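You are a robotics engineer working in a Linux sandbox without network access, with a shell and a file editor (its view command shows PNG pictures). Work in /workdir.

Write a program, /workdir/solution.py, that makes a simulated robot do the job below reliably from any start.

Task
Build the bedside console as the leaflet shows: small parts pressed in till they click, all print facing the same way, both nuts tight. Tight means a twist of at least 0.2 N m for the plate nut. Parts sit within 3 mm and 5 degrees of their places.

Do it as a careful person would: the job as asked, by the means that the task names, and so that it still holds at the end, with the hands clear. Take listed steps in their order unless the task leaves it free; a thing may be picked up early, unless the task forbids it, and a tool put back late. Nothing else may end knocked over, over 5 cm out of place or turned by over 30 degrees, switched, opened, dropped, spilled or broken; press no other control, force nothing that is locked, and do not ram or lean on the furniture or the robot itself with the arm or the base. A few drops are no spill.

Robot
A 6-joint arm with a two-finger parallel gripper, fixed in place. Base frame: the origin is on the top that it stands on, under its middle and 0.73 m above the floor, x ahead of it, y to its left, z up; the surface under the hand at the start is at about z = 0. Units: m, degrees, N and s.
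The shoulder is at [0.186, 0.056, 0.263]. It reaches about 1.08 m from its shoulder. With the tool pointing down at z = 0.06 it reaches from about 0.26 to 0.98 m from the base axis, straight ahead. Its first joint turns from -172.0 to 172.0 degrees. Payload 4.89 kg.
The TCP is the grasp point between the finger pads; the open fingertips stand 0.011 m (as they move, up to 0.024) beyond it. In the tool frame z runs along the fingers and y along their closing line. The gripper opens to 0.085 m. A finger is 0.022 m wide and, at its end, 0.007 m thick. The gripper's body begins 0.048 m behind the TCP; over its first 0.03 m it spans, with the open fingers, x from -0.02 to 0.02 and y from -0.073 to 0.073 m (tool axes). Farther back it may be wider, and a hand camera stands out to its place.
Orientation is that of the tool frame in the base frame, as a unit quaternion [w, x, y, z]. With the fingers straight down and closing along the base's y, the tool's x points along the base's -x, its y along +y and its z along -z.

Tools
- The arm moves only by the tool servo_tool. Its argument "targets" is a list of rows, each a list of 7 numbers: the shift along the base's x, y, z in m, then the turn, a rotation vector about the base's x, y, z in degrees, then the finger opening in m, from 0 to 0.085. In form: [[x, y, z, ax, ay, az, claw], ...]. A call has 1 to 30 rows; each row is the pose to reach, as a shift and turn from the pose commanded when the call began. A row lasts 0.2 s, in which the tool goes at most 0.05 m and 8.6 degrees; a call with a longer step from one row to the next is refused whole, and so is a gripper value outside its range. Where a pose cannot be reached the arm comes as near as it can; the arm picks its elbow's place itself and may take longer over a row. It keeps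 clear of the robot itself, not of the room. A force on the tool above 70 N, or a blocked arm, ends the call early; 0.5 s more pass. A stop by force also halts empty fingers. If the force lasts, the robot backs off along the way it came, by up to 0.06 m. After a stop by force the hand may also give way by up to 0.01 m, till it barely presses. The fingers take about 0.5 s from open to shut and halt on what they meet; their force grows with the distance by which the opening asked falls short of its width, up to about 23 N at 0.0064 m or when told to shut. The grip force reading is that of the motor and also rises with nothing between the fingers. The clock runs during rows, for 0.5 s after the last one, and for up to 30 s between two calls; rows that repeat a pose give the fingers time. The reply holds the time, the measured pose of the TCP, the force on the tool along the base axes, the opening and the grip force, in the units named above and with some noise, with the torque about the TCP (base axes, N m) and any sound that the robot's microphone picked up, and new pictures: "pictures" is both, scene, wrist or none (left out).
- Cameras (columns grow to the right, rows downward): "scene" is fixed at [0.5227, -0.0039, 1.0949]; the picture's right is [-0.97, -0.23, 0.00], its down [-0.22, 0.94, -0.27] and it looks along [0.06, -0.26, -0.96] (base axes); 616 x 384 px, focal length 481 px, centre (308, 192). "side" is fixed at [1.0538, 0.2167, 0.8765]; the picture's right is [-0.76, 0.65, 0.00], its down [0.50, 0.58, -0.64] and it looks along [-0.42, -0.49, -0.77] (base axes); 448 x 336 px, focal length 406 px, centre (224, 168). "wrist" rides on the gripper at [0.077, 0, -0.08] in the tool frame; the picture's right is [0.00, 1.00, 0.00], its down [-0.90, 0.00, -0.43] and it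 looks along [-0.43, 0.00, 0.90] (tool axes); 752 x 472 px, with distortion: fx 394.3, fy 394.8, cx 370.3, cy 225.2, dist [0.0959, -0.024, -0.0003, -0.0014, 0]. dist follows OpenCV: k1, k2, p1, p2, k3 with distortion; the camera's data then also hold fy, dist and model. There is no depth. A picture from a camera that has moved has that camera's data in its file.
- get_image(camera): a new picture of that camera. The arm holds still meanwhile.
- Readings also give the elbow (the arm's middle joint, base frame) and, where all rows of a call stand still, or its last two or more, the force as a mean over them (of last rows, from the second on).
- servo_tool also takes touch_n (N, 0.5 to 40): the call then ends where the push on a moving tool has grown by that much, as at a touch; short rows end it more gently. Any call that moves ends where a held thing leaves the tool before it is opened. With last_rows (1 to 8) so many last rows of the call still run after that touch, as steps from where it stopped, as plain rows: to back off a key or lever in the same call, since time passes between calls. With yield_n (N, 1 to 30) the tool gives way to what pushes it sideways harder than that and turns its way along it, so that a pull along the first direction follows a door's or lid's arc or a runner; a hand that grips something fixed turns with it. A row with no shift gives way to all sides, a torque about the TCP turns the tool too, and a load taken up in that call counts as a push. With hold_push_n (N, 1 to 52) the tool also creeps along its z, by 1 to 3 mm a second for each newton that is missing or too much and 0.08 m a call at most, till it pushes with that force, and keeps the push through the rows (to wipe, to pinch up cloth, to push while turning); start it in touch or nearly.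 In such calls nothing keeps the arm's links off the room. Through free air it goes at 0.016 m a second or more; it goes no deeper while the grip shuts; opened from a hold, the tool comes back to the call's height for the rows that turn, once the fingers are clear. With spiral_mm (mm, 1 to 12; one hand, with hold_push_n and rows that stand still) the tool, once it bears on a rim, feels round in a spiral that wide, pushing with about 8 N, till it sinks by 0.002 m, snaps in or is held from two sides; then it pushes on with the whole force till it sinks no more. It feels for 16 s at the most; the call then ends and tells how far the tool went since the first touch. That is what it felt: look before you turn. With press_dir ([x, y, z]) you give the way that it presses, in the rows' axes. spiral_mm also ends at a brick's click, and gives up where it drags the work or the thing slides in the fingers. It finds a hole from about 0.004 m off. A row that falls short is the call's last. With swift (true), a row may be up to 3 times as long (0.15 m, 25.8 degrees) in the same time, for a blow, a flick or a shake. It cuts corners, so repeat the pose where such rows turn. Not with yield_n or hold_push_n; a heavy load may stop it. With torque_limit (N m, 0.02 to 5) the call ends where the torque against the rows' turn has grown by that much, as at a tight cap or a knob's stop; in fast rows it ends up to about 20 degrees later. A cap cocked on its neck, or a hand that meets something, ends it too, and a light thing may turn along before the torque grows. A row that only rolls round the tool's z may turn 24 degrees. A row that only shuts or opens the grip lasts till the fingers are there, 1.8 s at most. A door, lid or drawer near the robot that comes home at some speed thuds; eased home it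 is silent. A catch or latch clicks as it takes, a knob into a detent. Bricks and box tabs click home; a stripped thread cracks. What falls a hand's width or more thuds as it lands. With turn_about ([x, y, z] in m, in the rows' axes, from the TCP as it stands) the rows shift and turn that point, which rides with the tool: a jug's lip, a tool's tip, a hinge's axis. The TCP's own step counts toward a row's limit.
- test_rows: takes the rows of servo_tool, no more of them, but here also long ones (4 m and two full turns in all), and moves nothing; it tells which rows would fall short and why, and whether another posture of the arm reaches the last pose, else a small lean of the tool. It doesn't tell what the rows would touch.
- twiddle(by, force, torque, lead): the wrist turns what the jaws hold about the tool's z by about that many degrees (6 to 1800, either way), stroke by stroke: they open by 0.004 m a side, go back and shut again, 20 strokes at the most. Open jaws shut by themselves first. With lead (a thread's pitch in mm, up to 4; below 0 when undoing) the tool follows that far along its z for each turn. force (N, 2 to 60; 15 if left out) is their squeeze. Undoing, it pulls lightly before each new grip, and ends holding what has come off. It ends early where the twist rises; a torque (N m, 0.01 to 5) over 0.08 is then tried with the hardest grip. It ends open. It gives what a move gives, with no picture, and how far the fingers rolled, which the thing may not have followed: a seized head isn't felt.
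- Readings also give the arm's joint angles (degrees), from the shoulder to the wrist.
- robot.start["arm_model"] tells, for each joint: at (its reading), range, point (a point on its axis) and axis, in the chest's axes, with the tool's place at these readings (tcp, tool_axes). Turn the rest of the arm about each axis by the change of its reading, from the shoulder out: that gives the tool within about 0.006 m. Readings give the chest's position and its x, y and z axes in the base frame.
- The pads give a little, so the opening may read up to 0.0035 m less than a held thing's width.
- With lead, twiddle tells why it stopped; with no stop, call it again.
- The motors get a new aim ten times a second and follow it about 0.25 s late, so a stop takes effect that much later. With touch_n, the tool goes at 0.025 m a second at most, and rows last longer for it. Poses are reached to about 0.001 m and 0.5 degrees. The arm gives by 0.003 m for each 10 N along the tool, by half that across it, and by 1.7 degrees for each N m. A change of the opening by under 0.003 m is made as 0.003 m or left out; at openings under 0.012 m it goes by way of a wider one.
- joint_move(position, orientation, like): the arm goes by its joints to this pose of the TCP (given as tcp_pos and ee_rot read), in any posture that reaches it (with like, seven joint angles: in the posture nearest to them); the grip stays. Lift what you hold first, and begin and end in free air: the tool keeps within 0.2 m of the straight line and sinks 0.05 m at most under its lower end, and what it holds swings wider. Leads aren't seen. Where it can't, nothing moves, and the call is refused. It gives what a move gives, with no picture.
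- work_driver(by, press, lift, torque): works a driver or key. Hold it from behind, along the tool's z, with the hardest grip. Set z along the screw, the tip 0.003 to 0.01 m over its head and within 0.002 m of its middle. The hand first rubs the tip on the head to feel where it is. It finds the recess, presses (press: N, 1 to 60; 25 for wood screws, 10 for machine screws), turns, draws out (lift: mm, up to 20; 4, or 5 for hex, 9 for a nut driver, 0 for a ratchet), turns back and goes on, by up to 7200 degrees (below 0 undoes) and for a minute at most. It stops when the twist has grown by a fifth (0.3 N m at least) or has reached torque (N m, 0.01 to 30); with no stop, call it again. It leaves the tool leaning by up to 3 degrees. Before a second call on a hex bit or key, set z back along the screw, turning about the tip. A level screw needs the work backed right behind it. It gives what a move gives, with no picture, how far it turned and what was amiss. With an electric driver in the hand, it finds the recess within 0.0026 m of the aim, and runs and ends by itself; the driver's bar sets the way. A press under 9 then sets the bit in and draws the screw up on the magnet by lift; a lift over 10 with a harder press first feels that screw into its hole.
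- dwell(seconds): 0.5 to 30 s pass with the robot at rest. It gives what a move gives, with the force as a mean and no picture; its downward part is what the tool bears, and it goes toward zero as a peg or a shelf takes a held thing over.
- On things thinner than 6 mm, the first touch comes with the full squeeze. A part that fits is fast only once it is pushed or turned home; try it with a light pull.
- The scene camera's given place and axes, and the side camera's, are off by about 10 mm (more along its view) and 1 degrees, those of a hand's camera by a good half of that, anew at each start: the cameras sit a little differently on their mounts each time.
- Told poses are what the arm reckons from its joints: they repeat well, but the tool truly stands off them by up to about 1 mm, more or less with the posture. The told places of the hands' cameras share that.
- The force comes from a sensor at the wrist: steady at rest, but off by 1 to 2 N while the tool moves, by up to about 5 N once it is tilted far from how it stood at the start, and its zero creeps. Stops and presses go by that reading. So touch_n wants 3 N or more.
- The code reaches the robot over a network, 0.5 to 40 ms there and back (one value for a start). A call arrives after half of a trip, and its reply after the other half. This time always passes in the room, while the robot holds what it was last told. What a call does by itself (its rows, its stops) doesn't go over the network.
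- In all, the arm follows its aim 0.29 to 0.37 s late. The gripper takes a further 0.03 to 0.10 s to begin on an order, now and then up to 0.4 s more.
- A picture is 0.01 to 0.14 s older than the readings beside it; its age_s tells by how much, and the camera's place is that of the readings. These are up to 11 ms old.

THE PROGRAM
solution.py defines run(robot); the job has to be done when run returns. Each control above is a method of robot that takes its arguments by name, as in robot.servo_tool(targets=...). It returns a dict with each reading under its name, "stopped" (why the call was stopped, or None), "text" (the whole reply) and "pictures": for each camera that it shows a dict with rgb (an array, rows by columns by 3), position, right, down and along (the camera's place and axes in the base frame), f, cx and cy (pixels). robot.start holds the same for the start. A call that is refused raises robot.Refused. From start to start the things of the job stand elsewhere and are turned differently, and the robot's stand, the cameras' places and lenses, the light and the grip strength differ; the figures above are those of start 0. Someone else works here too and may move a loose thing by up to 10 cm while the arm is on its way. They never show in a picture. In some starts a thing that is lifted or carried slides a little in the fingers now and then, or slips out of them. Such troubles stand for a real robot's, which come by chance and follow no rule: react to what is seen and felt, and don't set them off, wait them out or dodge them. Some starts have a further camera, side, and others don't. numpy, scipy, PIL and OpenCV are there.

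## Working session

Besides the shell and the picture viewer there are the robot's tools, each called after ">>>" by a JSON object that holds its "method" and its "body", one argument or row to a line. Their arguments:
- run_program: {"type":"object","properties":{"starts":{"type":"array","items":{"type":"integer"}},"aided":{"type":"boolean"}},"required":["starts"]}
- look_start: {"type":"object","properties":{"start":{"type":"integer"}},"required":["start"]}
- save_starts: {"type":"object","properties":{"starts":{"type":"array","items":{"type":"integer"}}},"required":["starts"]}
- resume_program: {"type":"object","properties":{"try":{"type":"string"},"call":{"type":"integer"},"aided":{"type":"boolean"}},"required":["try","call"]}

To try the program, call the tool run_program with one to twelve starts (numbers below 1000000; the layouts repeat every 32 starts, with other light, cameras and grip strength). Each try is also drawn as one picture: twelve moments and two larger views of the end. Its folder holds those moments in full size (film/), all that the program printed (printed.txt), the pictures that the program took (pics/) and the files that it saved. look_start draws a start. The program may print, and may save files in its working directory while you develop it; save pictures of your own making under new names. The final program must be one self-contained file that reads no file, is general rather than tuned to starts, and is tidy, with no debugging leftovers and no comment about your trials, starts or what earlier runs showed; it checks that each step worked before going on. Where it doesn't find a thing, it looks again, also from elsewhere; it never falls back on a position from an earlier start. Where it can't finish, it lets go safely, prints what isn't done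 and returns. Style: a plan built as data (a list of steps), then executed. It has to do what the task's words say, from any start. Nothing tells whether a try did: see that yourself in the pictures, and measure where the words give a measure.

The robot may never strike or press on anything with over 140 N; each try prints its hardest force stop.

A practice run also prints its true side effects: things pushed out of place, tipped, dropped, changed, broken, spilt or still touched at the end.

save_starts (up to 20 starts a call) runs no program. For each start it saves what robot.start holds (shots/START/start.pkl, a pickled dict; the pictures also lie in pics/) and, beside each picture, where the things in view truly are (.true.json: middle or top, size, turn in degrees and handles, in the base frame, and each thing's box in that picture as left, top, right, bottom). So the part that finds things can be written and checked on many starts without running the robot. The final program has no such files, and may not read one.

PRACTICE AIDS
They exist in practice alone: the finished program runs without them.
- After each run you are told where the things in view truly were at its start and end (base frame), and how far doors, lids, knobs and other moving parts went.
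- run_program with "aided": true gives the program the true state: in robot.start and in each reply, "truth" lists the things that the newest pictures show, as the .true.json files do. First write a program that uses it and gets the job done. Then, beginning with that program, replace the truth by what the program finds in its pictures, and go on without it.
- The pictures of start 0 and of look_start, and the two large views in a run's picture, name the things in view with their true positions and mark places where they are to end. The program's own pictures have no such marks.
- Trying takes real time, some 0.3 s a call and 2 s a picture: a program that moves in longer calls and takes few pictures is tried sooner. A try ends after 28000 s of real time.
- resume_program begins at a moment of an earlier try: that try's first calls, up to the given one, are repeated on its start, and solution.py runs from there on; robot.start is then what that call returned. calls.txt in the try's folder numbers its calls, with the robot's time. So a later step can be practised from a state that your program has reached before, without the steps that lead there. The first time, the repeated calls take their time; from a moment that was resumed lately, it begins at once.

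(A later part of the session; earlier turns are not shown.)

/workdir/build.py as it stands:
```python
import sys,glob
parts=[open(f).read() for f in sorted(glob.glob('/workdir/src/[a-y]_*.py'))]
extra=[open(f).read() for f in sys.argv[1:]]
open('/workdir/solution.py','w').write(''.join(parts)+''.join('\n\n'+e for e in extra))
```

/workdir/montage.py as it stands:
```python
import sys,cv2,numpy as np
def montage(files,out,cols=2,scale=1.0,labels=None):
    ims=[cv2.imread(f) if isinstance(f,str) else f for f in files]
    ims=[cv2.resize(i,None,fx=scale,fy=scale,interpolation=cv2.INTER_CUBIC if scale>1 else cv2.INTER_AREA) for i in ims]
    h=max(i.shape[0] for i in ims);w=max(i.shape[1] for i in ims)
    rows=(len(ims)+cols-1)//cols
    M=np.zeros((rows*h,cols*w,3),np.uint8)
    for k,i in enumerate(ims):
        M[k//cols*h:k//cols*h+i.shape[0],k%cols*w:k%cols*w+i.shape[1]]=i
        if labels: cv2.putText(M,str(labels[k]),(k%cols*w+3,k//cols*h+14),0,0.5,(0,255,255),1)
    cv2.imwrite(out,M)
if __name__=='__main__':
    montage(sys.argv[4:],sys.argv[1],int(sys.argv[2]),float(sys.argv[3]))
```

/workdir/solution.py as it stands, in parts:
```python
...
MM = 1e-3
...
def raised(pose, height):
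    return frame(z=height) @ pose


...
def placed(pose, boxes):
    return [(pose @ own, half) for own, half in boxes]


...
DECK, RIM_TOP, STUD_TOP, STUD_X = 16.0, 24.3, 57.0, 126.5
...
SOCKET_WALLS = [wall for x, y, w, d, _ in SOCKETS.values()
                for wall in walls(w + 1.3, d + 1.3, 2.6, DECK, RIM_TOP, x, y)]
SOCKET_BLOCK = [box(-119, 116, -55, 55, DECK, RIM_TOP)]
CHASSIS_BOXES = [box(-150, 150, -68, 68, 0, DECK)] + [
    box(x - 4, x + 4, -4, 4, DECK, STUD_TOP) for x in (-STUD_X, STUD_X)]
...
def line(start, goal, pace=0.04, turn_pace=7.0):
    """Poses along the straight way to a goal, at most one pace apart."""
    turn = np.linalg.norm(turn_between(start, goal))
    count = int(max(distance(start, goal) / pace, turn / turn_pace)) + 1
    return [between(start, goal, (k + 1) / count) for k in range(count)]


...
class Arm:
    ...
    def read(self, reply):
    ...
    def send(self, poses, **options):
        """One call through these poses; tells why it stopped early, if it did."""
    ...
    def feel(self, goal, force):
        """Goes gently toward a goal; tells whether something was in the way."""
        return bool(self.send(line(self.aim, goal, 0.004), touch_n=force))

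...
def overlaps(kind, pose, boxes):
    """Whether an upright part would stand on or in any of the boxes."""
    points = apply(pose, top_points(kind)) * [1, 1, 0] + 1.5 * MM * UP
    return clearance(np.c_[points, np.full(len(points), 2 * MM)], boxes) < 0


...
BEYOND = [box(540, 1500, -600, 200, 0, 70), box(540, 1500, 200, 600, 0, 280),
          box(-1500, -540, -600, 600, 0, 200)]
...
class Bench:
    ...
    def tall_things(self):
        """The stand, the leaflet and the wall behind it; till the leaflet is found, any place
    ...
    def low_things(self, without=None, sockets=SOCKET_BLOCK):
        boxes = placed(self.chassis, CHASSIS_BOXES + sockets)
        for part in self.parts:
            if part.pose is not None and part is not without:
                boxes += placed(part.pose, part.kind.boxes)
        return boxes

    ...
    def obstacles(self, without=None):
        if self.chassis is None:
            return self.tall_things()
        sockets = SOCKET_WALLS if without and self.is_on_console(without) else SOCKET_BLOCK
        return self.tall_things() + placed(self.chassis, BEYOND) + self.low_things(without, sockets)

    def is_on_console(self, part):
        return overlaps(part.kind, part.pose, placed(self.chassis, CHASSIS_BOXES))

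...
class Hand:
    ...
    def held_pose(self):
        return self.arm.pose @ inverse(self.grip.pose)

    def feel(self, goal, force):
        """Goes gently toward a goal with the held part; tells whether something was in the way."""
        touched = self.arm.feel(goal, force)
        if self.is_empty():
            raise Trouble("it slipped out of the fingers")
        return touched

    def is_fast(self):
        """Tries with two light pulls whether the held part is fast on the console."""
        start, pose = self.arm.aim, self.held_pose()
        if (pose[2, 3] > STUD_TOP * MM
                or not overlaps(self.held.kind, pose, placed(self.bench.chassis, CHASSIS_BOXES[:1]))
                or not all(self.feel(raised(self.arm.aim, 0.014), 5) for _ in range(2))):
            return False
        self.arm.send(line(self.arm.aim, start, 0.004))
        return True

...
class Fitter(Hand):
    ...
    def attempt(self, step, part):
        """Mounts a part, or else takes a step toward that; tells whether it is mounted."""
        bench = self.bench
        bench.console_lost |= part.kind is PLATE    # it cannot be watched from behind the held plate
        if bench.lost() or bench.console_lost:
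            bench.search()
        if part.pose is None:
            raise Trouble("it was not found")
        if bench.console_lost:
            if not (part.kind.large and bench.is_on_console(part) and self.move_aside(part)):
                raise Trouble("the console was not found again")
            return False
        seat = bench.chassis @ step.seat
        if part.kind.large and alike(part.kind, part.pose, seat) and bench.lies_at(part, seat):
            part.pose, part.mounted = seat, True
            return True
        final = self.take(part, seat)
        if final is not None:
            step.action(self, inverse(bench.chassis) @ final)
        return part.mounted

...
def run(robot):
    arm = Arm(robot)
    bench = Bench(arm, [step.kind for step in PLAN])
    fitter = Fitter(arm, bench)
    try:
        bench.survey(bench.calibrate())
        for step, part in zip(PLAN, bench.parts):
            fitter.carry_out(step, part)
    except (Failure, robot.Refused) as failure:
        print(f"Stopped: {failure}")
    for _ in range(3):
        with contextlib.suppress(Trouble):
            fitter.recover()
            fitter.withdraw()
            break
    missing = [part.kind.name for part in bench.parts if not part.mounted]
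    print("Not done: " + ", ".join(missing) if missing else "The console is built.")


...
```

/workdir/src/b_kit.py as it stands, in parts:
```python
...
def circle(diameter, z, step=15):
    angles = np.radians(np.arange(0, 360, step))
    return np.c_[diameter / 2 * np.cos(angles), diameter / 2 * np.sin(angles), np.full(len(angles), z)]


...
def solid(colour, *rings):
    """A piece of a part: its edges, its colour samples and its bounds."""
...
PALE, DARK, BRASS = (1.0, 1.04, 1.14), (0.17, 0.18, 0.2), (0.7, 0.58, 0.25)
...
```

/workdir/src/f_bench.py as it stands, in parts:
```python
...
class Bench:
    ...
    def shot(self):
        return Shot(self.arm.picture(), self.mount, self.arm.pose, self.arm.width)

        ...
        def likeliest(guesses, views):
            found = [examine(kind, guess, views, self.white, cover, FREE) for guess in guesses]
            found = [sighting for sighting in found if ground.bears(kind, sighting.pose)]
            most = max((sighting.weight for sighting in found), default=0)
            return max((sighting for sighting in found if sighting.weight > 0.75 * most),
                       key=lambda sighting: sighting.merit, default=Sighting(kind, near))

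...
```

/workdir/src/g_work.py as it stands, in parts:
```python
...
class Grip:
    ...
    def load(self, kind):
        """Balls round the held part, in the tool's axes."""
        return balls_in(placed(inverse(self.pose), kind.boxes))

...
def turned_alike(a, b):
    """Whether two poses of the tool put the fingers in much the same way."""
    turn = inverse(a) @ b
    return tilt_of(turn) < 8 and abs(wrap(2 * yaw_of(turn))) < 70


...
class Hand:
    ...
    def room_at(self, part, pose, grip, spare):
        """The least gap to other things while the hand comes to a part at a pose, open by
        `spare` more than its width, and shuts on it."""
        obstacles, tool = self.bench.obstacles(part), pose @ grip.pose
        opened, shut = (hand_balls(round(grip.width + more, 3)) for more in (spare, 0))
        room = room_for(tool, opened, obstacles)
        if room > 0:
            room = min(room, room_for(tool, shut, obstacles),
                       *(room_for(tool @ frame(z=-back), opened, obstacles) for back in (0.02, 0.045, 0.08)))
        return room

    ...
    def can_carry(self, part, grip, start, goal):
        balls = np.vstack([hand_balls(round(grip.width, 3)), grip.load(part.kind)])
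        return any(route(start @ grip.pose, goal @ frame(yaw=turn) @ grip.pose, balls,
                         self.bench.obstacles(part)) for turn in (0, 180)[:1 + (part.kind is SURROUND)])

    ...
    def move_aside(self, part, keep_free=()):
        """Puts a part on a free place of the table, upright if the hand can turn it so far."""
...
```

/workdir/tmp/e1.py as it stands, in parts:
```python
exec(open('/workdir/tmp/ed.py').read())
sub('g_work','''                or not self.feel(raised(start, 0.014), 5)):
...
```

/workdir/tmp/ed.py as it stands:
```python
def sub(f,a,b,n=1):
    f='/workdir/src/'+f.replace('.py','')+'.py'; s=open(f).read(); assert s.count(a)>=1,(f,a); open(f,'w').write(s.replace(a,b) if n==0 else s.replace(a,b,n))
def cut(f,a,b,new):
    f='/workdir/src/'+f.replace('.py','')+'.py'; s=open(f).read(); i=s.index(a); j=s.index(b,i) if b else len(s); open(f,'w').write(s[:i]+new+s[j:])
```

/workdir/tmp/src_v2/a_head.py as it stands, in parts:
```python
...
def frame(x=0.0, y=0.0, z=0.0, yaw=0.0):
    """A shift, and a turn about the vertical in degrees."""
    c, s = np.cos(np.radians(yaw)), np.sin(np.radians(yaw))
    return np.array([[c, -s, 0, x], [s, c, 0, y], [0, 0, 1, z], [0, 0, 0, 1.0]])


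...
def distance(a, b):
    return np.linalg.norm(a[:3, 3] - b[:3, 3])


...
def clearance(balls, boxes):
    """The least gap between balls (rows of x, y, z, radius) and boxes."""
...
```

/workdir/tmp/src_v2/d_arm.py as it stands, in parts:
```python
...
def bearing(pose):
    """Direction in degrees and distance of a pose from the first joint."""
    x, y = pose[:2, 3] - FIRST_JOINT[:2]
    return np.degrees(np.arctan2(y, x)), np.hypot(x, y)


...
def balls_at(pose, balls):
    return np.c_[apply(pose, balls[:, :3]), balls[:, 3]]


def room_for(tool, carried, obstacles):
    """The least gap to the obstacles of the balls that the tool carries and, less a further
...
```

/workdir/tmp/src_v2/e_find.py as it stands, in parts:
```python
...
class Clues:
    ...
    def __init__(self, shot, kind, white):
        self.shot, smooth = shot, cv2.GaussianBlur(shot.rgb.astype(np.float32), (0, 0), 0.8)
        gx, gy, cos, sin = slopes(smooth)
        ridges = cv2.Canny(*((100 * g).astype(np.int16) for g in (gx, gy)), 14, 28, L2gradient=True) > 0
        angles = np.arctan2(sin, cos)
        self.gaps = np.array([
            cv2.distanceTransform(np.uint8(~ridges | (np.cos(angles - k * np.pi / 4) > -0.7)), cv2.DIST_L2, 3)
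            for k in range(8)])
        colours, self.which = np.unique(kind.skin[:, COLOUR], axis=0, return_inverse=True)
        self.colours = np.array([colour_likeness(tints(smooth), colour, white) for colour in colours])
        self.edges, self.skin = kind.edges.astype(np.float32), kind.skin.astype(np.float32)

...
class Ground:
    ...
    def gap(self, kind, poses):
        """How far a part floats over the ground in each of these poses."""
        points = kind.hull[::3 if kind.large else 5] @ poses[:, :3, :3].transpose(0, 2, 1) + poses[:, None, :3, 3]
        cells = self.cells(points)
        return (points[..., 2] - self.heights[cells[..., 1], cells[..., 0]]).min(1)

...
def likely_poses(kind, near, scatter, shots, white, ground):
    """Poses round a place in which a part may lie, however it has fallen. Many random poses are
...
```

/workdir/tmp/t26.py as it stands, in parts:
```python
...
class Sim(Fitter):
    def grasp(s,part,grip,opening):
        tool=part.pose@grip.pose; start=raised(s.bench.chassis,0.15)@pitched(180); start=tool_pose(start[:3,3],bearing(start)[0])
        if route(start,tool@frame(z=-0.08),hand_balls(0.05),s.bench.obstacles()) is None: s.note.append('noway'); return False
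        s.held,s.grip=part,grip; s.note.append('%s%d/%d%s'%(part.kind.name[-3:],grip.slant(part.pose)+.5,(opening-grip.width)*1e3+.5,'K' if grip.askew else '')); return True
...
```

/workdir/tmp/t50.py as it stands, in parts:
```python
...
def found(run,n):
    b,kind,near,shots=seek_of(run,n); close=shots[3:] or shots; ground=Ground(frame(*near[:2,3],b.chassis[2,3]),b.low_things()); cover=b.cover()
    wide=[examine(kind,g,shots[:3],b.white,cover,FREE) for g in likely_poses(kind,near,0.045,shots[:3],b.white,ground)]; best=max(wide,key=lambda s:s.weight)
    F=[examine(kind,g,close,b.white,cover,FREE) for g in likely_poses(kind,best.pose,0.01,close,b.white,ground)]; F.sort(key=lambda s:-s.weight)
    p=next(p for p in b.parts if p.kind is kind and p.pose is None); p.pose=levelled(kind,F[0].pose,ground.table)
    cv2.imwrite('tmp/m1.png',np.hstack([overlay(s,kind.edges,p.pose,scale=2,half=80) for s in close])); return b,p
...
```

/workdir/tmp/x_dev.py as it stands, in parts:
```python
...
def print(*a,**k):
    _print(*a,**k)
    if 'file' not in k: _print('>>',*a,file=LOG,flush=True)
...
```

```bash
cd /workdir; python3 tmp/brief.py 037 | cut -c1-1500
```

```text
--- 037_start38  | explored 96.5 24 lost [] /fuse 73
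    >> fuse: stopped in row 22: the held thing left the tool | seek #108 fuse True [(0.63, 18, 91), (0.63, 18, 91), (0.46, 13, 87)] ([-0.1, 0.7, -1.1], 26.4, 'tilt', 91, 90) at [62.1, -32.5, 25.5] g1 | seek #146 fuse True [(0.62, 25, 90), (0.61, 25, 90), (0.4, 11, 10)] ([-1.0, 1.1, -1.1], 0.1, 'tilt', 90, 90) at [27.3, -111.3, 9.4] g45 | seek #184 fuse True [(0.65, 28, 1), (0.65, 28, 1), (0.38, 9, 89)] ([-0.3, 0.6, -1.0], 1.2, 'tilt', 0, 0) at [29.8, -121.4, 0.0]
    >> fuse: stopped in row 6: the held thing left the tool | seek #220 fuse True [(0.66, 28, 2), (0.65, 28, 2), (0.38, 9, 178)] ([-0.8, 0.3, -1.0], 1.2, 'tilt', 0, 0) at [33.2, -117.2, 0.0] /block236 /relay257 /relay277 | failed grasp #288 slant 0 w 0.028 askew 0.0 shut [0.0] r 0.45
    >> relay: the fingers did not close on it as they should | seek #313 relay True [(0.7, 41, 4), (0.7, 41, 4), (0.44, 18, 92)] ([0.2, 0.4, -0.5], 0.7, 'tilt', 0, 0) at [255.6, 155.4, 0.0] /clock328 /charg344 /white364 /blue 384 /red s404 /green421 /dimme441 /teak 456 L0.84 /face 480 con 0.5 1439 | slid False g45 L0.77 /dimme537 /plate558 g18 lv0.5 T0.32 L0.56 /plate649 g9 lv0.4 T0.33 L0.65
    >> DONE
    >> calls 749 1440.0 1478
--- 037_start78  | explored 94.0 26 lost [] /fuse 78 /block93 /relay111 | failed grasp #122 slant 9 w 0.019 askew 0.0 shut [0.0] r 0.65
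    >> relay: the fingers did not close on it as they should | seek #148 relay True [(0.75, 45, 2), (0.74, 45, 1), (0.48, 22, 91)] ([-0.0, 1.8, -1.0], 0.0, 'tilt', 0, 0) at [324.9, 206.8, 0.0] /relay164 /clock184 /charg202 /white223 /blue 243 g18 /red s271 /green287 /dimme303 /teak 318
    >> teak surround: it does not go down on its seat | seek #360 teak surround True [(0.82, 111, 1), (0.82, 111, 1), (0.82, 111, 1)] ([0.4, 1.2, -1.0], -0.4, 'tilt', 0, 0) at [-92.1, -211.0, 0.0] L0.79 /face 385 con 0.54 1441 L0.78 /dimme415 /plate431 g9 lv0.5 T0.31 L0.67 /plate516 g9 lv0.9 T0.32 L0.69
    >> DONE
    >> calls 597 1143.4 1129
--- 037_start84  | explored 87.9 25 lost [] /fuse 75 g36 /block105 g18 rev #122 0.53 [] ([-2.0, 0.3, -1.5], -0.2, 'tilt', 0, 0) /relay141 /relay157 | failed grasp #165 slant 0 w 0.028 askew 0.0 shut [0.0] r 0.61
    >> relay: the fingers did not close on it as they should | seek #190 relay True [(0.67, 38, 3), (0.69, 38, 3), (0.47, 21, 91)] ([-1.9, 1.1, -1.5], 1.2, 'tilt', 0, 0) at [78.4, 150.7, 0.0] /clock207 /charg227 /white248 /blue 270 /red s288 /green307 /dimme328 /teak 344 L0.73 /face 366 L0.69 /dimme398 /plate416 lv-0.2 T0.31 L0.63 /plate485 lv0.4 T0.32 L0.63
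    >> DONE
    >> calls 560 1037.9 978
--- 037_start87  | explored 92.4 26 lost [] /fuse 78 g36 /block110 /relay127 g9 /relay160 /clock180 /charg198 /white219 /blue 237 /red s255 /green272 /dimme288 /teak 304 L0.86 /face 331 L0.79 /dimme373 /plate391 g9
    >> plate nut: stopped in row 6: the held thing left the tool | seek #427 plate nut True [(0.74, 42, 0), (0.74, 41, 0), (0.7, 25, 179)] ([-0.2, 0.5, -0.1], 0.4, 'tilt', 0, 0) at [459.9, 92.1, 0.0] | failed grasp #431 slant 9 w 0.027 askew 0.0 shut [] r 0.43
    >> plate nut: things are not where they were | seek #455 plate nut True [(0.8, 46, 0), (0.71, 38, 0), (0.73, 26, 179)] ([-0.7, -0.0, -0.1], 0.3, 'tilt', 0, 0) at [390.3, -88.4, 0.0] g9 lv0.2 T0.31 L0.68 /plate543 g9 lv0.2 T0.34 L0.71
    >> DONE
    >> calls 634 1166.1 1128
--- 037_start88  | explored 91.3 25 lost [] /fuse 75 /block91 g9 /relay124 /relay140 /clock160
    >> clock module: stopped in row 6: the held thing left the tool | seek #195 clock module True [(0.9, 120, 0), (0.9, 120, 0), (0.66, 58, 180)] ([0.7, -0.7, -0.7], 0.3, 'tilt', 0, 0) at [-56.4, 88.3, 0.0] /charg211 /white231
    >> white switch: stopped in row 9: the held thing left the tool | seek #269 white switch True [(0.7, 56, 90), (0.7, 56, 90), (0.53, 37, 90)] ([0.3, -0.7, -0.7], -0.0, 'tilt', 90, 90) at [-163.9, 42.2, 18.0] | seek #306 white switch True [(0.7, 64, 90), (0.7, 64, 90), (0.57, 48, 90)] ([0.7, 0.3, -0.7], -0.3, 'tilt', 90, 90) at [-234.1, 46.1, 18.0] g45 | seek #344 white switch True [(0.78, 88, 0), (0.78, 86, 0), (0.64, 48, 180)] ([0.1, -0.1, -0.7], 0.0, 'tilt', 0, 0) at [-240.3, 60.9, 0.0] /blue 361 /red s378 /green394 /dimme415 /teak 432 L0.85 /face 460 L0.79 /dimme494 /plate512 g9 lv0.6 T0.33 L0.69 /plate599 lv0.4 T0.35 L0.72
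    >> DONE
    >> calls 680 1295.8 1230
--- 037_start89  | explored 112.9 26 lost [] /fuse 82 /block98 /relay118 /relay138 /clock158 /charg178 /white195 /blue 213 /red s228 /green247 /dimme263 /teak 280 L0.8 /face 303 con 0.51 1450 | failed grasp #318 slant 0 w 0.008 askew 0.0 shut [0.0] r 0.27
    >> face plate: the fingers did not close on it as they should | seek #337 face plate True [(0.84, 71, 0), (0.84, 71, 0), (0.84, 71, 0)] ([0.5, 1.2, -0.5], 0.3, 'tilt', 0, 0) at [239.9, -128.6, 0.0] | slid True L0.81 /dimme385 /plate405 lv0.5 T0.33 L0.69 /plate476 lv0.5 T0.35 L0.64
    >> DONE
    >> calls 550 1077.1 1015
--- 037_start92  | explored 94.1 25 lost [] /fuse 75 g9 /block107 /relay125 /relay142 /clock159 /charg177 /white195 /blue 210 /red s227 /green245 /dimme261 /teak 276 L0.84 /face 304 L0.84 /dimme334 /plate349 g18 lv0.5 T0.37 L0.73 /plate436 g9 lv0.3 T0.06 T0.38 L0.73
    >> DONE
    >> calls 550 1063.9 969
--- 037_start93  | explored 203.4 42 lost ['dimmer cap'] /fuse 131 g27 /block230 rev #235 0.56 [('blue sw', 0.75)] ([0.6, -0.8, -0.2], 0.2, 'tilt', 0, 0) /relay249 /relay266 /clock282 | #297 [28, 3] t 477.5 z 0.0467 F [10.8, -0.4, 4.5] Tz 0.86 w 0.0601 went: [-0.0013, 0.0013, -0.0015] | #299 [36, 3] t 495.5 z 0.0453 F [-7.8, -2.2, 7.2] Tz 0.47 w 0.0616 went: [-0.0027, -0.0012, -0.0013] | is fast | #304 [36] t 500.1 z 0.0451 F [-6.6, 0.6, 13.2] Tz 0.51 w 0.0616 | lies False 0.83 [3.7, 0.3, 2.4, -0.1, -0.2, -2.7] ([4.3, -0.3, -1.2], 2.9, 'tilt', 0, 0)
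    >> clock module: it does not lie on its seat | seek #345 clock module True [(0.75, 83, 0), (0.75, 83, 1), (0.52, 33, 179)] ([0.7, -0.5, 1.1], 0.8, 'tilt', 1, 0) at [-83.1, 34.4, 18.3] g1 /charg369 /white405 rev #410 0.56 [] ([1.8, -1.6, -0.2], -0.1, 'tilt', 0, 0) /blue 426 g18 /red s462 /green478
    >> green switch: stopped in row 7: the held thing left the tool | seek #513 green switch True [(0.59, 56, 0), (0.59, 56, 0), (0.51, 32, 180)] ([1.8, -1.4, -0.2], -0.2, 'tilt', 0, 0) at [108.0, -165.9, 0.0] /dimme534 /teak 554 L0.72 /face 577 L0.66 /dimme607 g9 /plate637 g9 lv0.3 T0.33 L0.62 /plate724 g9 lv0.3 T0.11 T0.32 L0.6
    >> DONE
    >> calls 846 1501.2 1561
```

```bash
cd /workdir; awk '/^== teak/{f=1} f{print; n++} n>22{exit}' runs/037_start78/log.txt | cut -c1-230; echo; awk '/^== clock/{f=1} f{print; n++} n>28{exit}' runs/037_start93/log.txt | cut -c1-230; head -12 runs/037_start93/log.txt | cut -c1-230; grep review runs/037_start93/log.txt | cut -c1-150
```

```text
== teak surround 318 562.0
  review #322 0.85 [] ([0.8, 1.3, -1.0], -0.1, 'tilt', 0, 0)
  grasp #327 True slant 0 w 0.0095 0.01 grip N 29.0
  console 0.68 331 [ 0.1 -0.9  0.1]
   #334 [5] t 589.4 z 0.0634 F [-0.6, 0.6, 0.7] Tz -0.01 w 0.01 stopped in row 14: touch
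  sunk to 10.0
   #335 [8, 2] t 596.6 z 0.0595 F [-0.9, -0.1, 0.5] Tz 0.01 w 0.01 went: [-0.0025, -0.0008, -0.0037] | stopped in row 1: sank
   #336 [8, 2] t 602.7 z 0.0592 F [0.9, -0.2, -0.2] Tz -0.05 w 0.01 went: [-0.0011, 0.0004, -0.0003] | stopped in row 1: sank
>> teak surround: it does not go down on its seat
   #340 [4] t 610.9 z 0.0428 F [-0.4, 0.5, 0.8] Tz 0.01 w 0.01 stopped in row 7: touch
  search #343 ['teak surround']
  console 0.78 1368 [ 0.8 -0.6 -0.4]
  console 0.58 1366 [ 0.8 -2.8 -1. ]
  console 0.78 1368 [ 0.8 -0.6 -0.4]
  seek #360 teak surround True [(0.82, 111, 1), (0.82, 111, 1), (0.82, 111, 1)] ([0.4, 1.2, -1.0], -0.4, 'tilt', 0, 0) at [-92.1, -211.0, 0.0]
  review #364 0.88 [] ([0.7, 1.7, -1.0], -0.4, 'tilt', 0, 0)
  grasp #368 True slant 0 w 0.0095 0.01 grip N 28.6
  console 0.66 313 [ 0.6 -0.8 -0.2]
   #374 [5] t 667.5 z 0.059 F [-0.1, 0.0, -1.8] Tz -0.11 w 0.01 stopped in row 15: touch
  sunk to 5.5
   #375 [8, 2] t 674.8 z 0.0528 F [0.5, 0.8, 0.1] Tz -0.01 w 0.01 went: [-0.0021, -0.0002, -0.0034] | stopped in row 1: sank
  release [-1.3 -0.2  0.2] Tz -0.01
  lies True 0.79 [-1.4, 0.8, -0.1, 0.1, 0.0, -0.3] ([2.1, 0.4, -1.0], -0.1, 'tilt', 0, 0)

== clock module 282 440.2
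  review #286 0.78 [('chargin', 0.78)] ([1.0, -1.7, -0.2], -0.0, 'tilt', 0, 0)
  grasp #289 True slant 0 w 0.06 0.0601 grip N 25.8
  console 0.58 232 [ 0.  0. -0.]
  sunk to 10.0
   #297 [28, 3] t 477.5 z 0.0467 F [10.8, -0.4, 4.5] Tz 0.86 w 0.0601 went: [-0.0013, 0.0013, -0.0015]
   #299 [36, 3] t 495.5 z 0.0453 F [-7.8, -2.2, 7.2] Tz 0.47 w 0.0616 went: [-0.0027, -0.0012, -0.0013]
   #301 [5] t 497.4 z 0.0457 F [-2.3, -1.9, 0.2] Tz 0.31 w 0.0616 stopped in row 3: touch
   #302 [5] t 498.4 z 0.0458 F [-2.5, -0.6, 0.9] Tz 0.37 w 0.0616 stopped in row 2: touch
  is fast
   #304 [36] t 500.1 z 0.0451 F [-6.6, 0.6, 13.2] Tz 0.51 w 0.0616 
  release [ 4.8 -0.1 -1.7] Tz 0.53
  lies False 0.83 [3.7, 0.3, 2.4, -0.1, -0.2, -2.7] ([4.3, -0.3, -1.2], 2.9, 'tilt', 0, 0)
>> clock module: it does not lie on its seat
  search #316 ['clock module']
  console 0.71 728 [ 2.6 -1.7 -1.7]
  console 0.71 728 [ 2.6 -1.7 -1.7]
  console 0.7 728 [ 2.6 -1.7 -1.7]
  seek #345 clock module True [(0.75, 83, 0), (0.75, 83, 1), (0.52, 33, 179)] ([0.7, -0.5, 1.1], 0.8, 'tilt', 1, 0) at [-83.1, 34.4, 18.3]
  review #350 0.76 [('chargin', 0.75)] ([0.8, -0.4, 1.1], 0.2, 'tilt', 1, 0)
  grasp #355 True slant 1 w 0.032 0.0319 grip N 25.2
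  console 0.62 117 [ 0.2 -0.4 -0.1]
  sunk to 10.6
   #366 [28, 3] t 595.4 z 0.0529 F [-0.4, -0.2, 0.8] Tz 0.01 w 0.0319 went: [-0.0006, 0.0004, -0.0039] | heard: snap | stopped in row 1: sank
  release [ 0.3 -0.7  1.5] Tz 0.01
== charging module 369 599.1
  review #374 0.72 [] ([1.3, -0.1, -0.2], -0.6, 'tilt', 0, 0)
  grasp #377 True slant 0 w 0.022 0.022 grip N 25.7
   #380 [4] t 621.0 z 0.0358 F [-0.2, -0.2, 0.5] Tz 0.01 w 0.022 stopped in row 7: touch
explored 203.4 42 lost ['dimmer cap']
== fuse 131 203.4
  search #131 ['dimmer cap']
  review #205 0.69 [] ([1.0, -1.7, -0.7], -0.9, 'tilt', 0, 0)
  grasp #209 True slant 27 w 0.009000000000000001 0.0092 grip N 26.1
   #212 [4] t 313.9 z 0.0282 F [0.2, 0.8, 0.7] Tz -0.01 w 0.0088 stopped in row 7: touch
  release [ 0.1  0.3 -0.3] Tz -0.01
  moved aside True
  review #219 0.59 [] ([1.4, -1.5, -0.7], -1.1, 'tilt', 0, 0)
  grasp #222 True slant 0 w 0.009000000000000001 0.0092 grip N 26.2
  console 0.75 71 [-0.2 -0.1 -0. ]
  sunk to 10.0
  review #205 0.69 [] ([1.0, -1.7, -0.7], -0.9, 'tilt', 0, 0)
  review #219 0.59 [] ([1.4, -1.5, -0.7], -1.1, 'tilt', 0, 0)
  review #235 0.56 [('blue sw', 0.75)] ([0.6, -0.8, -0.2], 0.2, 'tilt', 0, 0)
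  review #253 0.72 [] ([0.4, -1.7, -0.2], 0.5, 'tilt', 0, 0)
  review #270 0.73 [('chargin', 0.75)] ([0.9, -1.8, -0.2], -0.1, 'tilt', 0, 0)
  review #286 0.78 [('chargin', 0.78)] ([1.0, -1.7, -0.2], -0.0, 'tilt', 0, 0)
  review #350 0.76 [('chargin', 0.75)] ([0.8, -0.4, 1.1], 0.2, 'tilt', 1, 0)
  review #374 0.72 [] ([1.3, -0.1, -0.2], -0.6, 'tilt', 0, 0)
  review #388 0.76 [] ([0.7, -0.6, -0.2], -0.8, 'tilt', 0, 0)
  review #410 0.56 [] ([1.8, -1.6, -0.2], -0.1, 'tilt', 0, 0)
  review #432 0.83 [] ([0.6, -1.3, -0.2], 0.2, 'tilt', 0, 0)
  review #447 0.8 [('red swi', 0.73)] ([0.7, -1.1, -0.2], -0.9, 'tilt', 0, 0)
  review #466 0.65 [] ([1.2, -1.7, -0.2], -0.7, 'tilt', 0, 0)
  review #482 0.81 [] ([1.4, -0.9, -0.2], -0.3, 'tilt', 0, 0)
  review #518 0.8 [] ([1.7, -1.5, -0.2], -0.1, 'tilt', 0, 0)
  review #538 0.65 [] ([0.6, -1.2, -0.2], -0.6, 'tilt', 0, 0)
  review #558 0.73 [] ([1.3, -1.4, -0.2], -0.5, 'tilt', 0, 0)
  review #588 0.8 [('plate n', 0.61)] ([1.0, -0.6, -0.2], -0.3, 'tilt', 0, 0)
  review #611 0.74 [] ([0.9, -0.5, -0.7], -0.2, 'tilt', 0, 0)
  review #626 0.64 [] ([1.2, -0.9, -0.7], -0.2, 'tilt', 0, 0)
  review #641 0.66 [] ([0.9, -0.7, -0.2], 0.4, 'tilt', 0, 0)
  review #654 0.65 [] ([0.9, -0.3, -0.2], 0.4, 'tilt', 0, 0)
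  review #729 0.62 [] ([1.5, -0.4, -0.2], 0.4, 'tilt', 0, 0)
  review #743 0.58 [] ([1.6, -0.8, -0.2], 0.4, 'tilt', 0, 0)
```

```bash
cd /workdir; python3 - <<'E'
import pickle,glob
for f in sorted(glob.glob('runs/037*/out.pkl')):
    D=pickle.load(open(f,'rb')); O=D['out']; row=[]
    for a,b in zip(O,O[1:]):
        if b['tag']=='track' and b['grip_width']<0.0105 and ('face' in a['tag'] or 'teak' in a['tag']): row.append((a['tag'][:4],a['contact_force'][2],b['contact_force'][2]))
    print(f[5:16],row)
E
awk '/^== face/{f=1} f{print; n++} n>40{exit}' runs/034_start55/log.txt | cut -c1-200 | grep -v "console\|seek\|review"
```

```text
037_start38 [('teak', 0.2, -1.0), ('face', 0.1, -2.5)]
037_start78 [('teak', -0.2, -1.6), ('teak', 0.0, -1.1), ('face', -0.1, -2.9)]
037_start84 [('teak', 0.5, -0.9), ('face', 0.2, -2.4)]
037_start87 [('teak', 2.7, 0.9), ('face', 1.8, -1.0)]
037_start88 [('teak', 0.4, -0.6), ('face', 0.4, -2.2)]
037_start89 [('teak', -0.3, -1.4), ('face', -0.4, -2.8)]
037_start92 [('teak', -0.1, -1.2), ('face', 0.0, -2.5)]
037_start93 [('teak', -0.4, -1.5), ('face', -0.1, -2.8)]
== face plate 871 1572.0
  search #871 []
  grasp #885 True slant 0 w 0.008 0.0081 grip N 32.7
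>> SHIFT 13 343 2
   #893 [5] t 1609.1 z 0.0873 F [-0.1, 0.8, -2.5] Tz 0.02 w 0.0081 stopped in row 6: touch
  sunk to 13.7
   #894 [8, 2] t 1626.4 z 0.0864 F [-1.2, -1.0, 3.9] Tz -0.09 w 0.0081 went: [-0.0005, 0.0017, -0.0006]
   #896 [8, 2] t 1644.4 z 0.0857 F [-0.2, -2.4, 3.8] Tz -0.05 w 0.0081 went: [-0.0013, 0.0012, -0.0006]
>> face plate: it does not go down on its seat
   #905 [4] t 1663.8 z 0.0298 F [0.2, -0.4, -2.8] Tz 0.01 w 0.0081 stopped in row 1: touch
  search #910 ['face plate']
  grasp #934 True slant 0 w 0.008 0.0081 grip N 32.6
   #942 [5] t 1729.8 z 0.0779 F [0.7, 0.1, -2.6] Tz 0.01 w 0.0081 stopped in row 8: touch
  sunk to 4.3
   #943 [8, 2] t 1747.0 z 0.0777 F [2.7, -4.9, 4.4] Tz 0.28 w 0.0081 went: [-0.0004, 0.0002, -0.0001]
   #945 [8, 2] t 1762.8 z 0.0774 F [0.9, -0.2, -3.0] Tz 0.01 w 0.0081 went: [-0.0002, -0.0016, -0.0003] | stopped in row 1: sank
  release [-0.1  1.   3.8] Tz 0.01
  lies False 0.69 [1.1, 1.1, 3.5, -3.3, 0.0, 0.0] ([1.0, 2.8, -3.9], 0.2, 'tilt', 0, 3)
>> face plate: it does not lie on its seat
  search #955 ['face plate']
  grasp #979 True slant 3 w 0.008 0.0081 grip N 32.6
   #983 [4] t 1827.9 z 0.0319 F [0.9, -0.3, -2.5] Tz 0.0 w 0.0081 stopped in row 7: touch
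  moved aside True
  search #986 ['face plate']
```

```bash
cd /workdir; cat > tmp/e2.py <<'E'
exec(open('/workdir/tmp/ed.py').read())
cut('g_work','        start, pose = self.arm.aim, self.held_pose()\n        if (pose[2, 3] > STUD_TOP','        self.arm.send(line(self.arm.aim, start, 0.004))','''        start, pose, kind = self.arm.aim, self.held_pose(), self.held.kind
        if pose[2, 3] > STUD_TOP * MM or not self.bench.is_on_console(kind, pose):
            return False
        if not all(self.feel(raised(self.arm.aim, 0.014), 8 if kind.large else 5) for _ in range(2)):
            return False
''')
sub('f_bench','''    def is_on_console(self, part):
        return overlaps(part.kind, part.pose, placed(self.chassis, CHASSIS_BOXES))''','''    def is_on_console(self, kind, pose):
        return overlaps(kind, pose, placed(self.chassis, CHASSIS_BOXES[:1]))''')
sub('f_bench','''        sockets = SOCKET_WALLS if without and self.is_on_console(without) else SOCKET_BLOCK
        return self.tall_things() + placed(self.chassis, BEYOND) + self.low_things(without, sockets)''','''        among_sockets = without and self.is_on_console(without.kind, without.pose)
        return (self.tall_things() + placed(self.chassis, BEYOND)
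                + self.low_things(without, SOCKET_WALLS if among_sockets else SOCKET_BLOCK))''')
sub('h_mount','bench.is_on_console(part) and','bench.is_on_console(part.kind, part.pose) and')
sub('i_plan','''    except (Failure, robot.Refused) as failure:
        print(f"Stopped: {failure}")''','''    except Exception as failure:    # whatever has gone wrong, the hand still has to let go
        print(f"Stopped: {failure}")''')
E
python3 tmp/e2.py; python3 build.py; awk 'length>108{print FILENAME":"FNR": "length": "$0}' src/*.py; python3 - <<'E'
import ast,re,collections
s=open('/workdir/solution.py').read(); t=ast.parse(s)
names=set()
for n in ast.walk(t):
    if isinstance(n,(ast.FunctionDef,ast.ClassDef)): names.add(n.name)
    if isinstance(n,ast.Name) and isinstance(n.ctx,ast.Store): names.add(n.id)
    if isinstance(n,ast.Attribute) and isinstance(n.ctx,ast.Store): names.add(n.attr)
    if isinstance(n,ast.arg): names.add(n.arg)
words=collections.Counter(re.findall(r'\w+',s))
print([n for n in names if words[n]<2])
for f in ast.walk(t):
    if isinstance(f,ast.FunctionDef):
        st={n.id for n in ast.walk(f) if isinstance(n,ast.Name) and isinstance(n.ctx,ast.Store)}|{a.arg for a in f.args.args}
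        ld={n.id for n in ast.walk(f) if isinstance(n,ast.Name) and isinstance(n.ctx,ast.Load)}
        if st-ld-{'_','self'}: print(f.name,st-ld-{'_','self'})
E
```

```text
src/b_kit.py:214: 110:            [solid(BRASS, circle(26, 0), circle(26, 14)), solid(BRASS, circle(21, 14), circle(18.2, 17.5))], 0)
src/e_find.py:209: 110:             cv2.distanceTransform(np.uint8(~ridges | (np.cos(angles - k * np.pi / 4) > -0.7)), cv2.DIST_L2, 3)
src/e_find.py:259: 114:         points = kind.hull[::3 if kind.large else 5] @ poses[:, :3, :3].transpose(0, 2, 1) + poses[:, None, :3, 3]
src/e_find.py:267: 118:         return self.gap(kind, pose[None])[0] < 0.006 and (kind.large or centre[2] > self.heights[row, column] - 0.007)
src/e_find.py:288: 109:         centres = poses[:, :3, :3] @ kind.centre + poses[:, :3, 3] + random.normal(0, shift, (len(poses), 3))
src/e_find.py:294: 109:         return lambda axes: Rotation.from_rotvec(random.normal(0, spread, (len(axes), 3))).as_matrix() @ axes
src/f_bench.py:187: 109:             gain = (apart < 0.16) @ (lacking > 0) - 12 * np.linalg.norm(spots - self.arm.pose[:3, 3], axis=1)
src/f_bench.py:209: 111:                 if wanting and found.merit > least and not overlaps(found.kind, found.pose, self.low_things()):
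src/f_bench.py:217: 110:                 self.white = np.median([np.median(shot.rgb[shot.free > 0], axis=0) for shot in shots], axis=0)
src/f_bench.py:245: 113:             best = likeliest([best.pose, *likely_poses(kind, best.pose, 0.01, shots, self.white, ground)], shots)
src/g_work.py:146: 109:                        *(room_for(tool @ frame(z=-back), opened, obstacles) for back in (0.02, 0.045, 0.08)))
src/g_work.py:159: 110:                 misses = sum(distance(tool, miss) < 0.02 and turned_alike(tool, miss) for miss in self.misses)
src/g_work.py:290: 109:             if 0.38 < bearing(frame(*spot))[1] < 0.8 and clearance(np.array([[*spot, 0.03]]), obstacles) > 0:
src/g_work.py:338: 110:                     and all(clearance(balls_at(raised(pose, z), body), obstacles) > 0.005 for z in (0, 0.07)))
src/g_work.py:358: 110:             if self.can_carry(part, grip, part.pose, raised(final, 0.04)) and self.grasp(part, grip, opening):
src/h_mount.py:178: 109:             if not (part.kind.large and bench.is_on_console(part.kind, part.pose) and self.move_aside(part)):
['__post_init__']
```

```bash
cd /workdir; cat > tmp/e3.py <<'E'
exec(open('/workdir/tmp/ed.py').read())
sub('b_kit','''[solid(BRASS, circle(26, 0), circle(26, 14)), solid(BRASS, circle(21, 14), circle(18.2, 17.5))], 0)''','''[solid(BRASS, circle(26, 0), circle(26, 14)),
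            solid(BRASS, circle(21, 14), circle(18.2, 17.5))], 0)''')
sub('e_find','''        self.gaps = np.array([
            cv2.distanceTransform(np.uint8(~ridges | (np.cos(angles - k * np.pi / 4) > -0.7)), cv2.DIST_L2, 3)
            for k in range(8)])
''','''        by_direction = [ridges & (np.cos(angles - k * np.pi / 4) <= -0.7) for k in range(8)]
        self.gaps = np.array([cv2.distanceTransform(np.uint8(~on), cv2.DIST_L2, 3) for on in by_direction])
''')
sub('e_find','''        points = kind.hull[::3 if kind.large else 5] @ poses[:, :3, :3].transpose(0, 2, 1) + poses[:, None, :3, 3]
''','''        hull = kind.hull[::3 if kind.large else 5]
        points = hull @ poses[:, :3, :3].transpose(0, 2, 1) + poses[:, None, :3, 3]
''')
sub('e_find','''        return self.gap(kind, pose[None])[0] < 0.006 and (kind.large or centre[2] > self.heights[row, column] - 0.007)
''','''        return (self.gap(kind, pose[None])[0] < 0.006
                and (kind.large or centre[2] > self.heights[row, column] - 0.007))
''')
sub('e_find','''        centres = poses[:, :3, :3] @ kind.centre + poses[:, :3, 3] + random.normal(0, shift, (len(poses), 3))
''','''        centres = poses[:, :3, :3] @ kind.centre + poses[:, :3, 3]
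        centres += random.normal(0, shift, centres.shape)
''')
sub('e_find','''        return lambda axes: Rotation.from_rotvec(random.normal(0, spread, (len(axes), 3))).as_matrix() @ axes
''','''        def turned(axes):
            return Rotation.from_rotvec(random.normal(0, spread, (len(axes), 3))).as_matrix() @ axes
        return turned
''')
sub('f_bench','''            gain = (apart < 0.16) @ (lacking > 0) - 12 * np.linalg.norm(spots - self.arm.pose[:3, 3], axis=1)
''','''            way = np.linalg.norm(spots - self.arm.pose[:3, 3], axis=1)
            gain = (apart < 0.16) @ (lacking > 0) - 12 * way
''')
sub('f_bench','''                if wanting and found.merit > least and not overlaps(found.kind, found.pose, self.low_things()):
''','''                if (wanting and found.merit > least
                        and not overlaps(found.kind, found.pose, self.low_things())):
''')
sub('f_bench','''                self.white = np.median([np.median(shot.rgb[shot.free > 0], axis=0) for shot in shots], axis=0)
''','''                colours = [np.median(shot.rgb[shot.free > 0], axis=0) for shot in shots]
                self.white = np.median(colours, axis=0)
''')
sub('f_bench','''            best = likeliest([best.pose, *likely_poses(kind, best.pose, 0.01, shots, self.white, ground)], shots)
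''','''            close_by = likely_poses(kind, best.pose, 0.01, shots, self.white, ground)
            best = likeliest([best.pose, *close_by], shots)
''')
sub('g_work','''            room = min(room, room_for(tool, shut, obstacles),
                       *(room_for(tool @ frame(z=-back), opened, obstacles) for back in (0.02, 0.045, 0.08)))
''','''            way_in = [room_for(tool @ frame(z=-back), opened, obstacles) for back in (0.02, 0.045, 0.08)]
            room = min(room, room_for(tool, shut, obstacles), *way_in)
''')
sub('g_work','''                misses = sum(distance(tool, miss) < 0.02 and turned_alike(tool, miss) for miss in self.misses)
''','''                misses = sum(distance(tool, miss) < 0.02 and turned_alike(tool, miss)
                             for miss in self.misses)
''')
sub('g_work','''            if 0.38 < bearing(frame(*spot))[1] < 0.8 and clearance(np.array([[*spot, 0.03]]), obstacles) > 0:
''','''            within_reach = 0.38 < bearing(frame(*spot))[1] < 0.8
            if within_reach and clearance(np.array([[*spot, 0.03]]), obstacles) > 0:
''')
sub('g_work','''                    and all(clearance(balls_at(raised(pose, z), body), obstacles) > 0.005 for z in (0, 0.07)))
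''','''                    and all(clearance(balls_at(raised(pose, z), body), obstacles) > 0.005
                            for z in (0, 0.07)))
''')
sub('g_work','''            if self.can_carry(part, grip, part.pose, raised(final, 0.04)) and self.grasp(part, grip, opening):
''','''            if (self.can_carry(part, grip, part.pose, raised(final, 0.04))
                    and self.grasp(part, grip, opening)):
''')
sub('h_mount','''            if not (part.kind.large and bench.is_on_console(part.kind, part.pose) and self.move_aside(part)):
''','''            hides_it = part.kind.large and bench.is_on_console(part.kind, part.pose)
            if not (hides_it and self.move_aside(part)):
''')
E
cp -r src tmp/src_v3; python3 tmp/e3.py; python3 build.py; cat dev.py | head -20; cat tmp/t26.py | head -30
```

```text
import sys; sys.path.insert(0,"/workdir")
import glob,pickle,json,time
for f in sorted(glob.glob('/workdir/src/[a-y]_*.py')): exec(compile(open(f).read(),f,'exec'))
from montage import montage
np.set_printoptions(suppress=True,linewidth=170,precision=3)
def gam(i): return (255*(i[:,:,::-1]/255.)**0.6).astype(np.uint8)
def pose_from(r):
    w,x,y,z=unit(np.array(r['ee_rot'],float)); T=np.eye(4)
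    from scipy.spatial.transform import Rotation
    T[:3,:3]=Rotation.from_quat([x,y,z,w]).as_matrix(); T[:3,3]=r['tcp_pos']; return T
def mkshot(r,mount=np.eye(4)): return Shot(r['pictures']['wrist'],mount,pose_from(r),r['grip_width'])
def six(T): return np.r_[T[:3,3]*1e3,turn_between(np.eye(4),T)].round(2)
def overlay(shot,edges,pose,own=(),others=(),scale=3,half=80,reach=2):
    tc=inverse(shot.pose)@pose; m=shot.match(edges,tc,reach,list(own)+placed(inverse(pose),others))
    c=shot.project(apply(pose,edges[:,:3].mean(0))).astype(int); rgb=gam(shot.rgb); rgb[shot.free==0,0]//=2
    im=cv2.copyMakeBorder(rgb,half,half,half,half,0); c=np.clip(c,0,[751,471]); im=cv2.resize(im[c[1]:c[1]+2*half,c[0]:c[0]+2*half],None,fx=scale,fy=scale,interpolation=cv2.INTER_CUBIC)
    for u,d,s in zip(shot.pixels(apply(tc,m.points)),m.misses(tc),m.strength):
        cv2.circle(im,tuple(np.round((u-c+half+0.5)*scale-0.5).astype(int).tolist()),1,(0,255,0) if abs(d)<0.7 and s>0.4 else (0,0,255),-1)
    return im
KINDS={k.name:k for k in (FUSE,BATTERY,RELAY,CLOCK,CHARGER,DIMMER,WHITE,BLUE,RED,GREEN,CAP,NUT,SURROUND,PLATE)}
exec(open('/workdir/dev.py').read())
# offline planner check over layouts
import os
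CH=pickle.load(open('tmp/chposes.pkl','rb'))
class FakeArm:
    width=0.085
    def can_reach(s,p): return True
class Sim(Fitter):
    def grasp(s,part,grip,opening):
        tool=part.pose@grip.pose; start=raised(s.bench.chassis,0.15)@pitched(180); start=tool_pose(start[:3,3],bearing(start)[0])
        if route(start,tool@frame(z=-0.08),hand_balls(0.05),s.bench.obstacles()) is None: s.note.append('noway'); return False
        s.held,s.grip=part,grip; s.note.append('%s%d/%d%s'%(part.kind.name[-3:],grip.slant(part.pose)+.5,(opening-grip.width)*1e3+.5,'K' if grip.askew else '')); return True
    def set_down(s,pose,c=0): s.held.pose=pose; s.note.append('aside')
    def lower_and_leave(s,e): s.note.append("slid%d"%(distance(e,s.held.pose)*1e3)); s.held.pose=e
for k in map(int,sys.argv[1:]) if len(sys.argv)>1 else range(32):
    t0=time.time(); arm=FakeArm(); b=Bench(arm,[s.kind for s in PLAN]); w=Sim(arm,b); x,y,a=CH[k]; b.chassis=frame(x,y,0,np.degrees(a)); T=truth_of(k)
    L=[t for t in T if t['name']=='leaflet']; b.leaflet=frame(*L[0]['centre'][:2],0,yaw_of(b.chassis))@frame(y=-0.066) if L else b.chassis@frame(y=0.232)
    def follow(poses): w.slidto=poses[-1]@inverse(w.grip.pose)
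    arm.follow=follow; out=[]
    for p in b.parts:
        c=[t for t in T if t['name']==p.kind.name]
        if c: p.pose=frame(*c[0]['centre'][:2],0,c[0]['yaw']); T.remove(c[0])
        else: out.append('UNSEEN '+p.kind.name)
    for s,p in zip(PLAN,b.parts):
        w.note=[]; t1=time.time()
        if p.pose is not None:
            at=p.pose
            try:
                for _ in range(5):
                    f=w.take(p,b.chassis@s.seat)
```

```bash
cd /workdir; python3 build.py; md5sum solution.py; grep -c "" solution.py; grep -n "open(\|pickle\|truth" solution.py; python3 -c "
import random
r=random.SystemRandom(); L=list(range(32)); r.shuffle(L); S=[32*r.randrange(10,30000)+l for l in L]; print(S); print(L); open('tmp/finals.txt','w').write(str(S))"
```

```text
936ddbf10fab5e48f7edfecc64ae1dc0  solution.py
2149
[384601, 745482, 128320, 394917, 783473, 52964, 14290, 329652, 223362, 324206, 694872, 951248, 892437, 91881, 677839, 556477, 610262, 340156, 218599, 898778, 473864, 507117, 323827, 403287, 574947, 440230, 746049, 778751, 824075, 296926, 336923, 728428]
[25, 10, 0, 5, 17, 4, 18, 20, 2, 14, 24, 16, 21, 9, 15, 29, 22, 28, 7, 26, 8, 13, 19, 23, 3, 6, 1, 31, 11, 30, 27, 12]
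```

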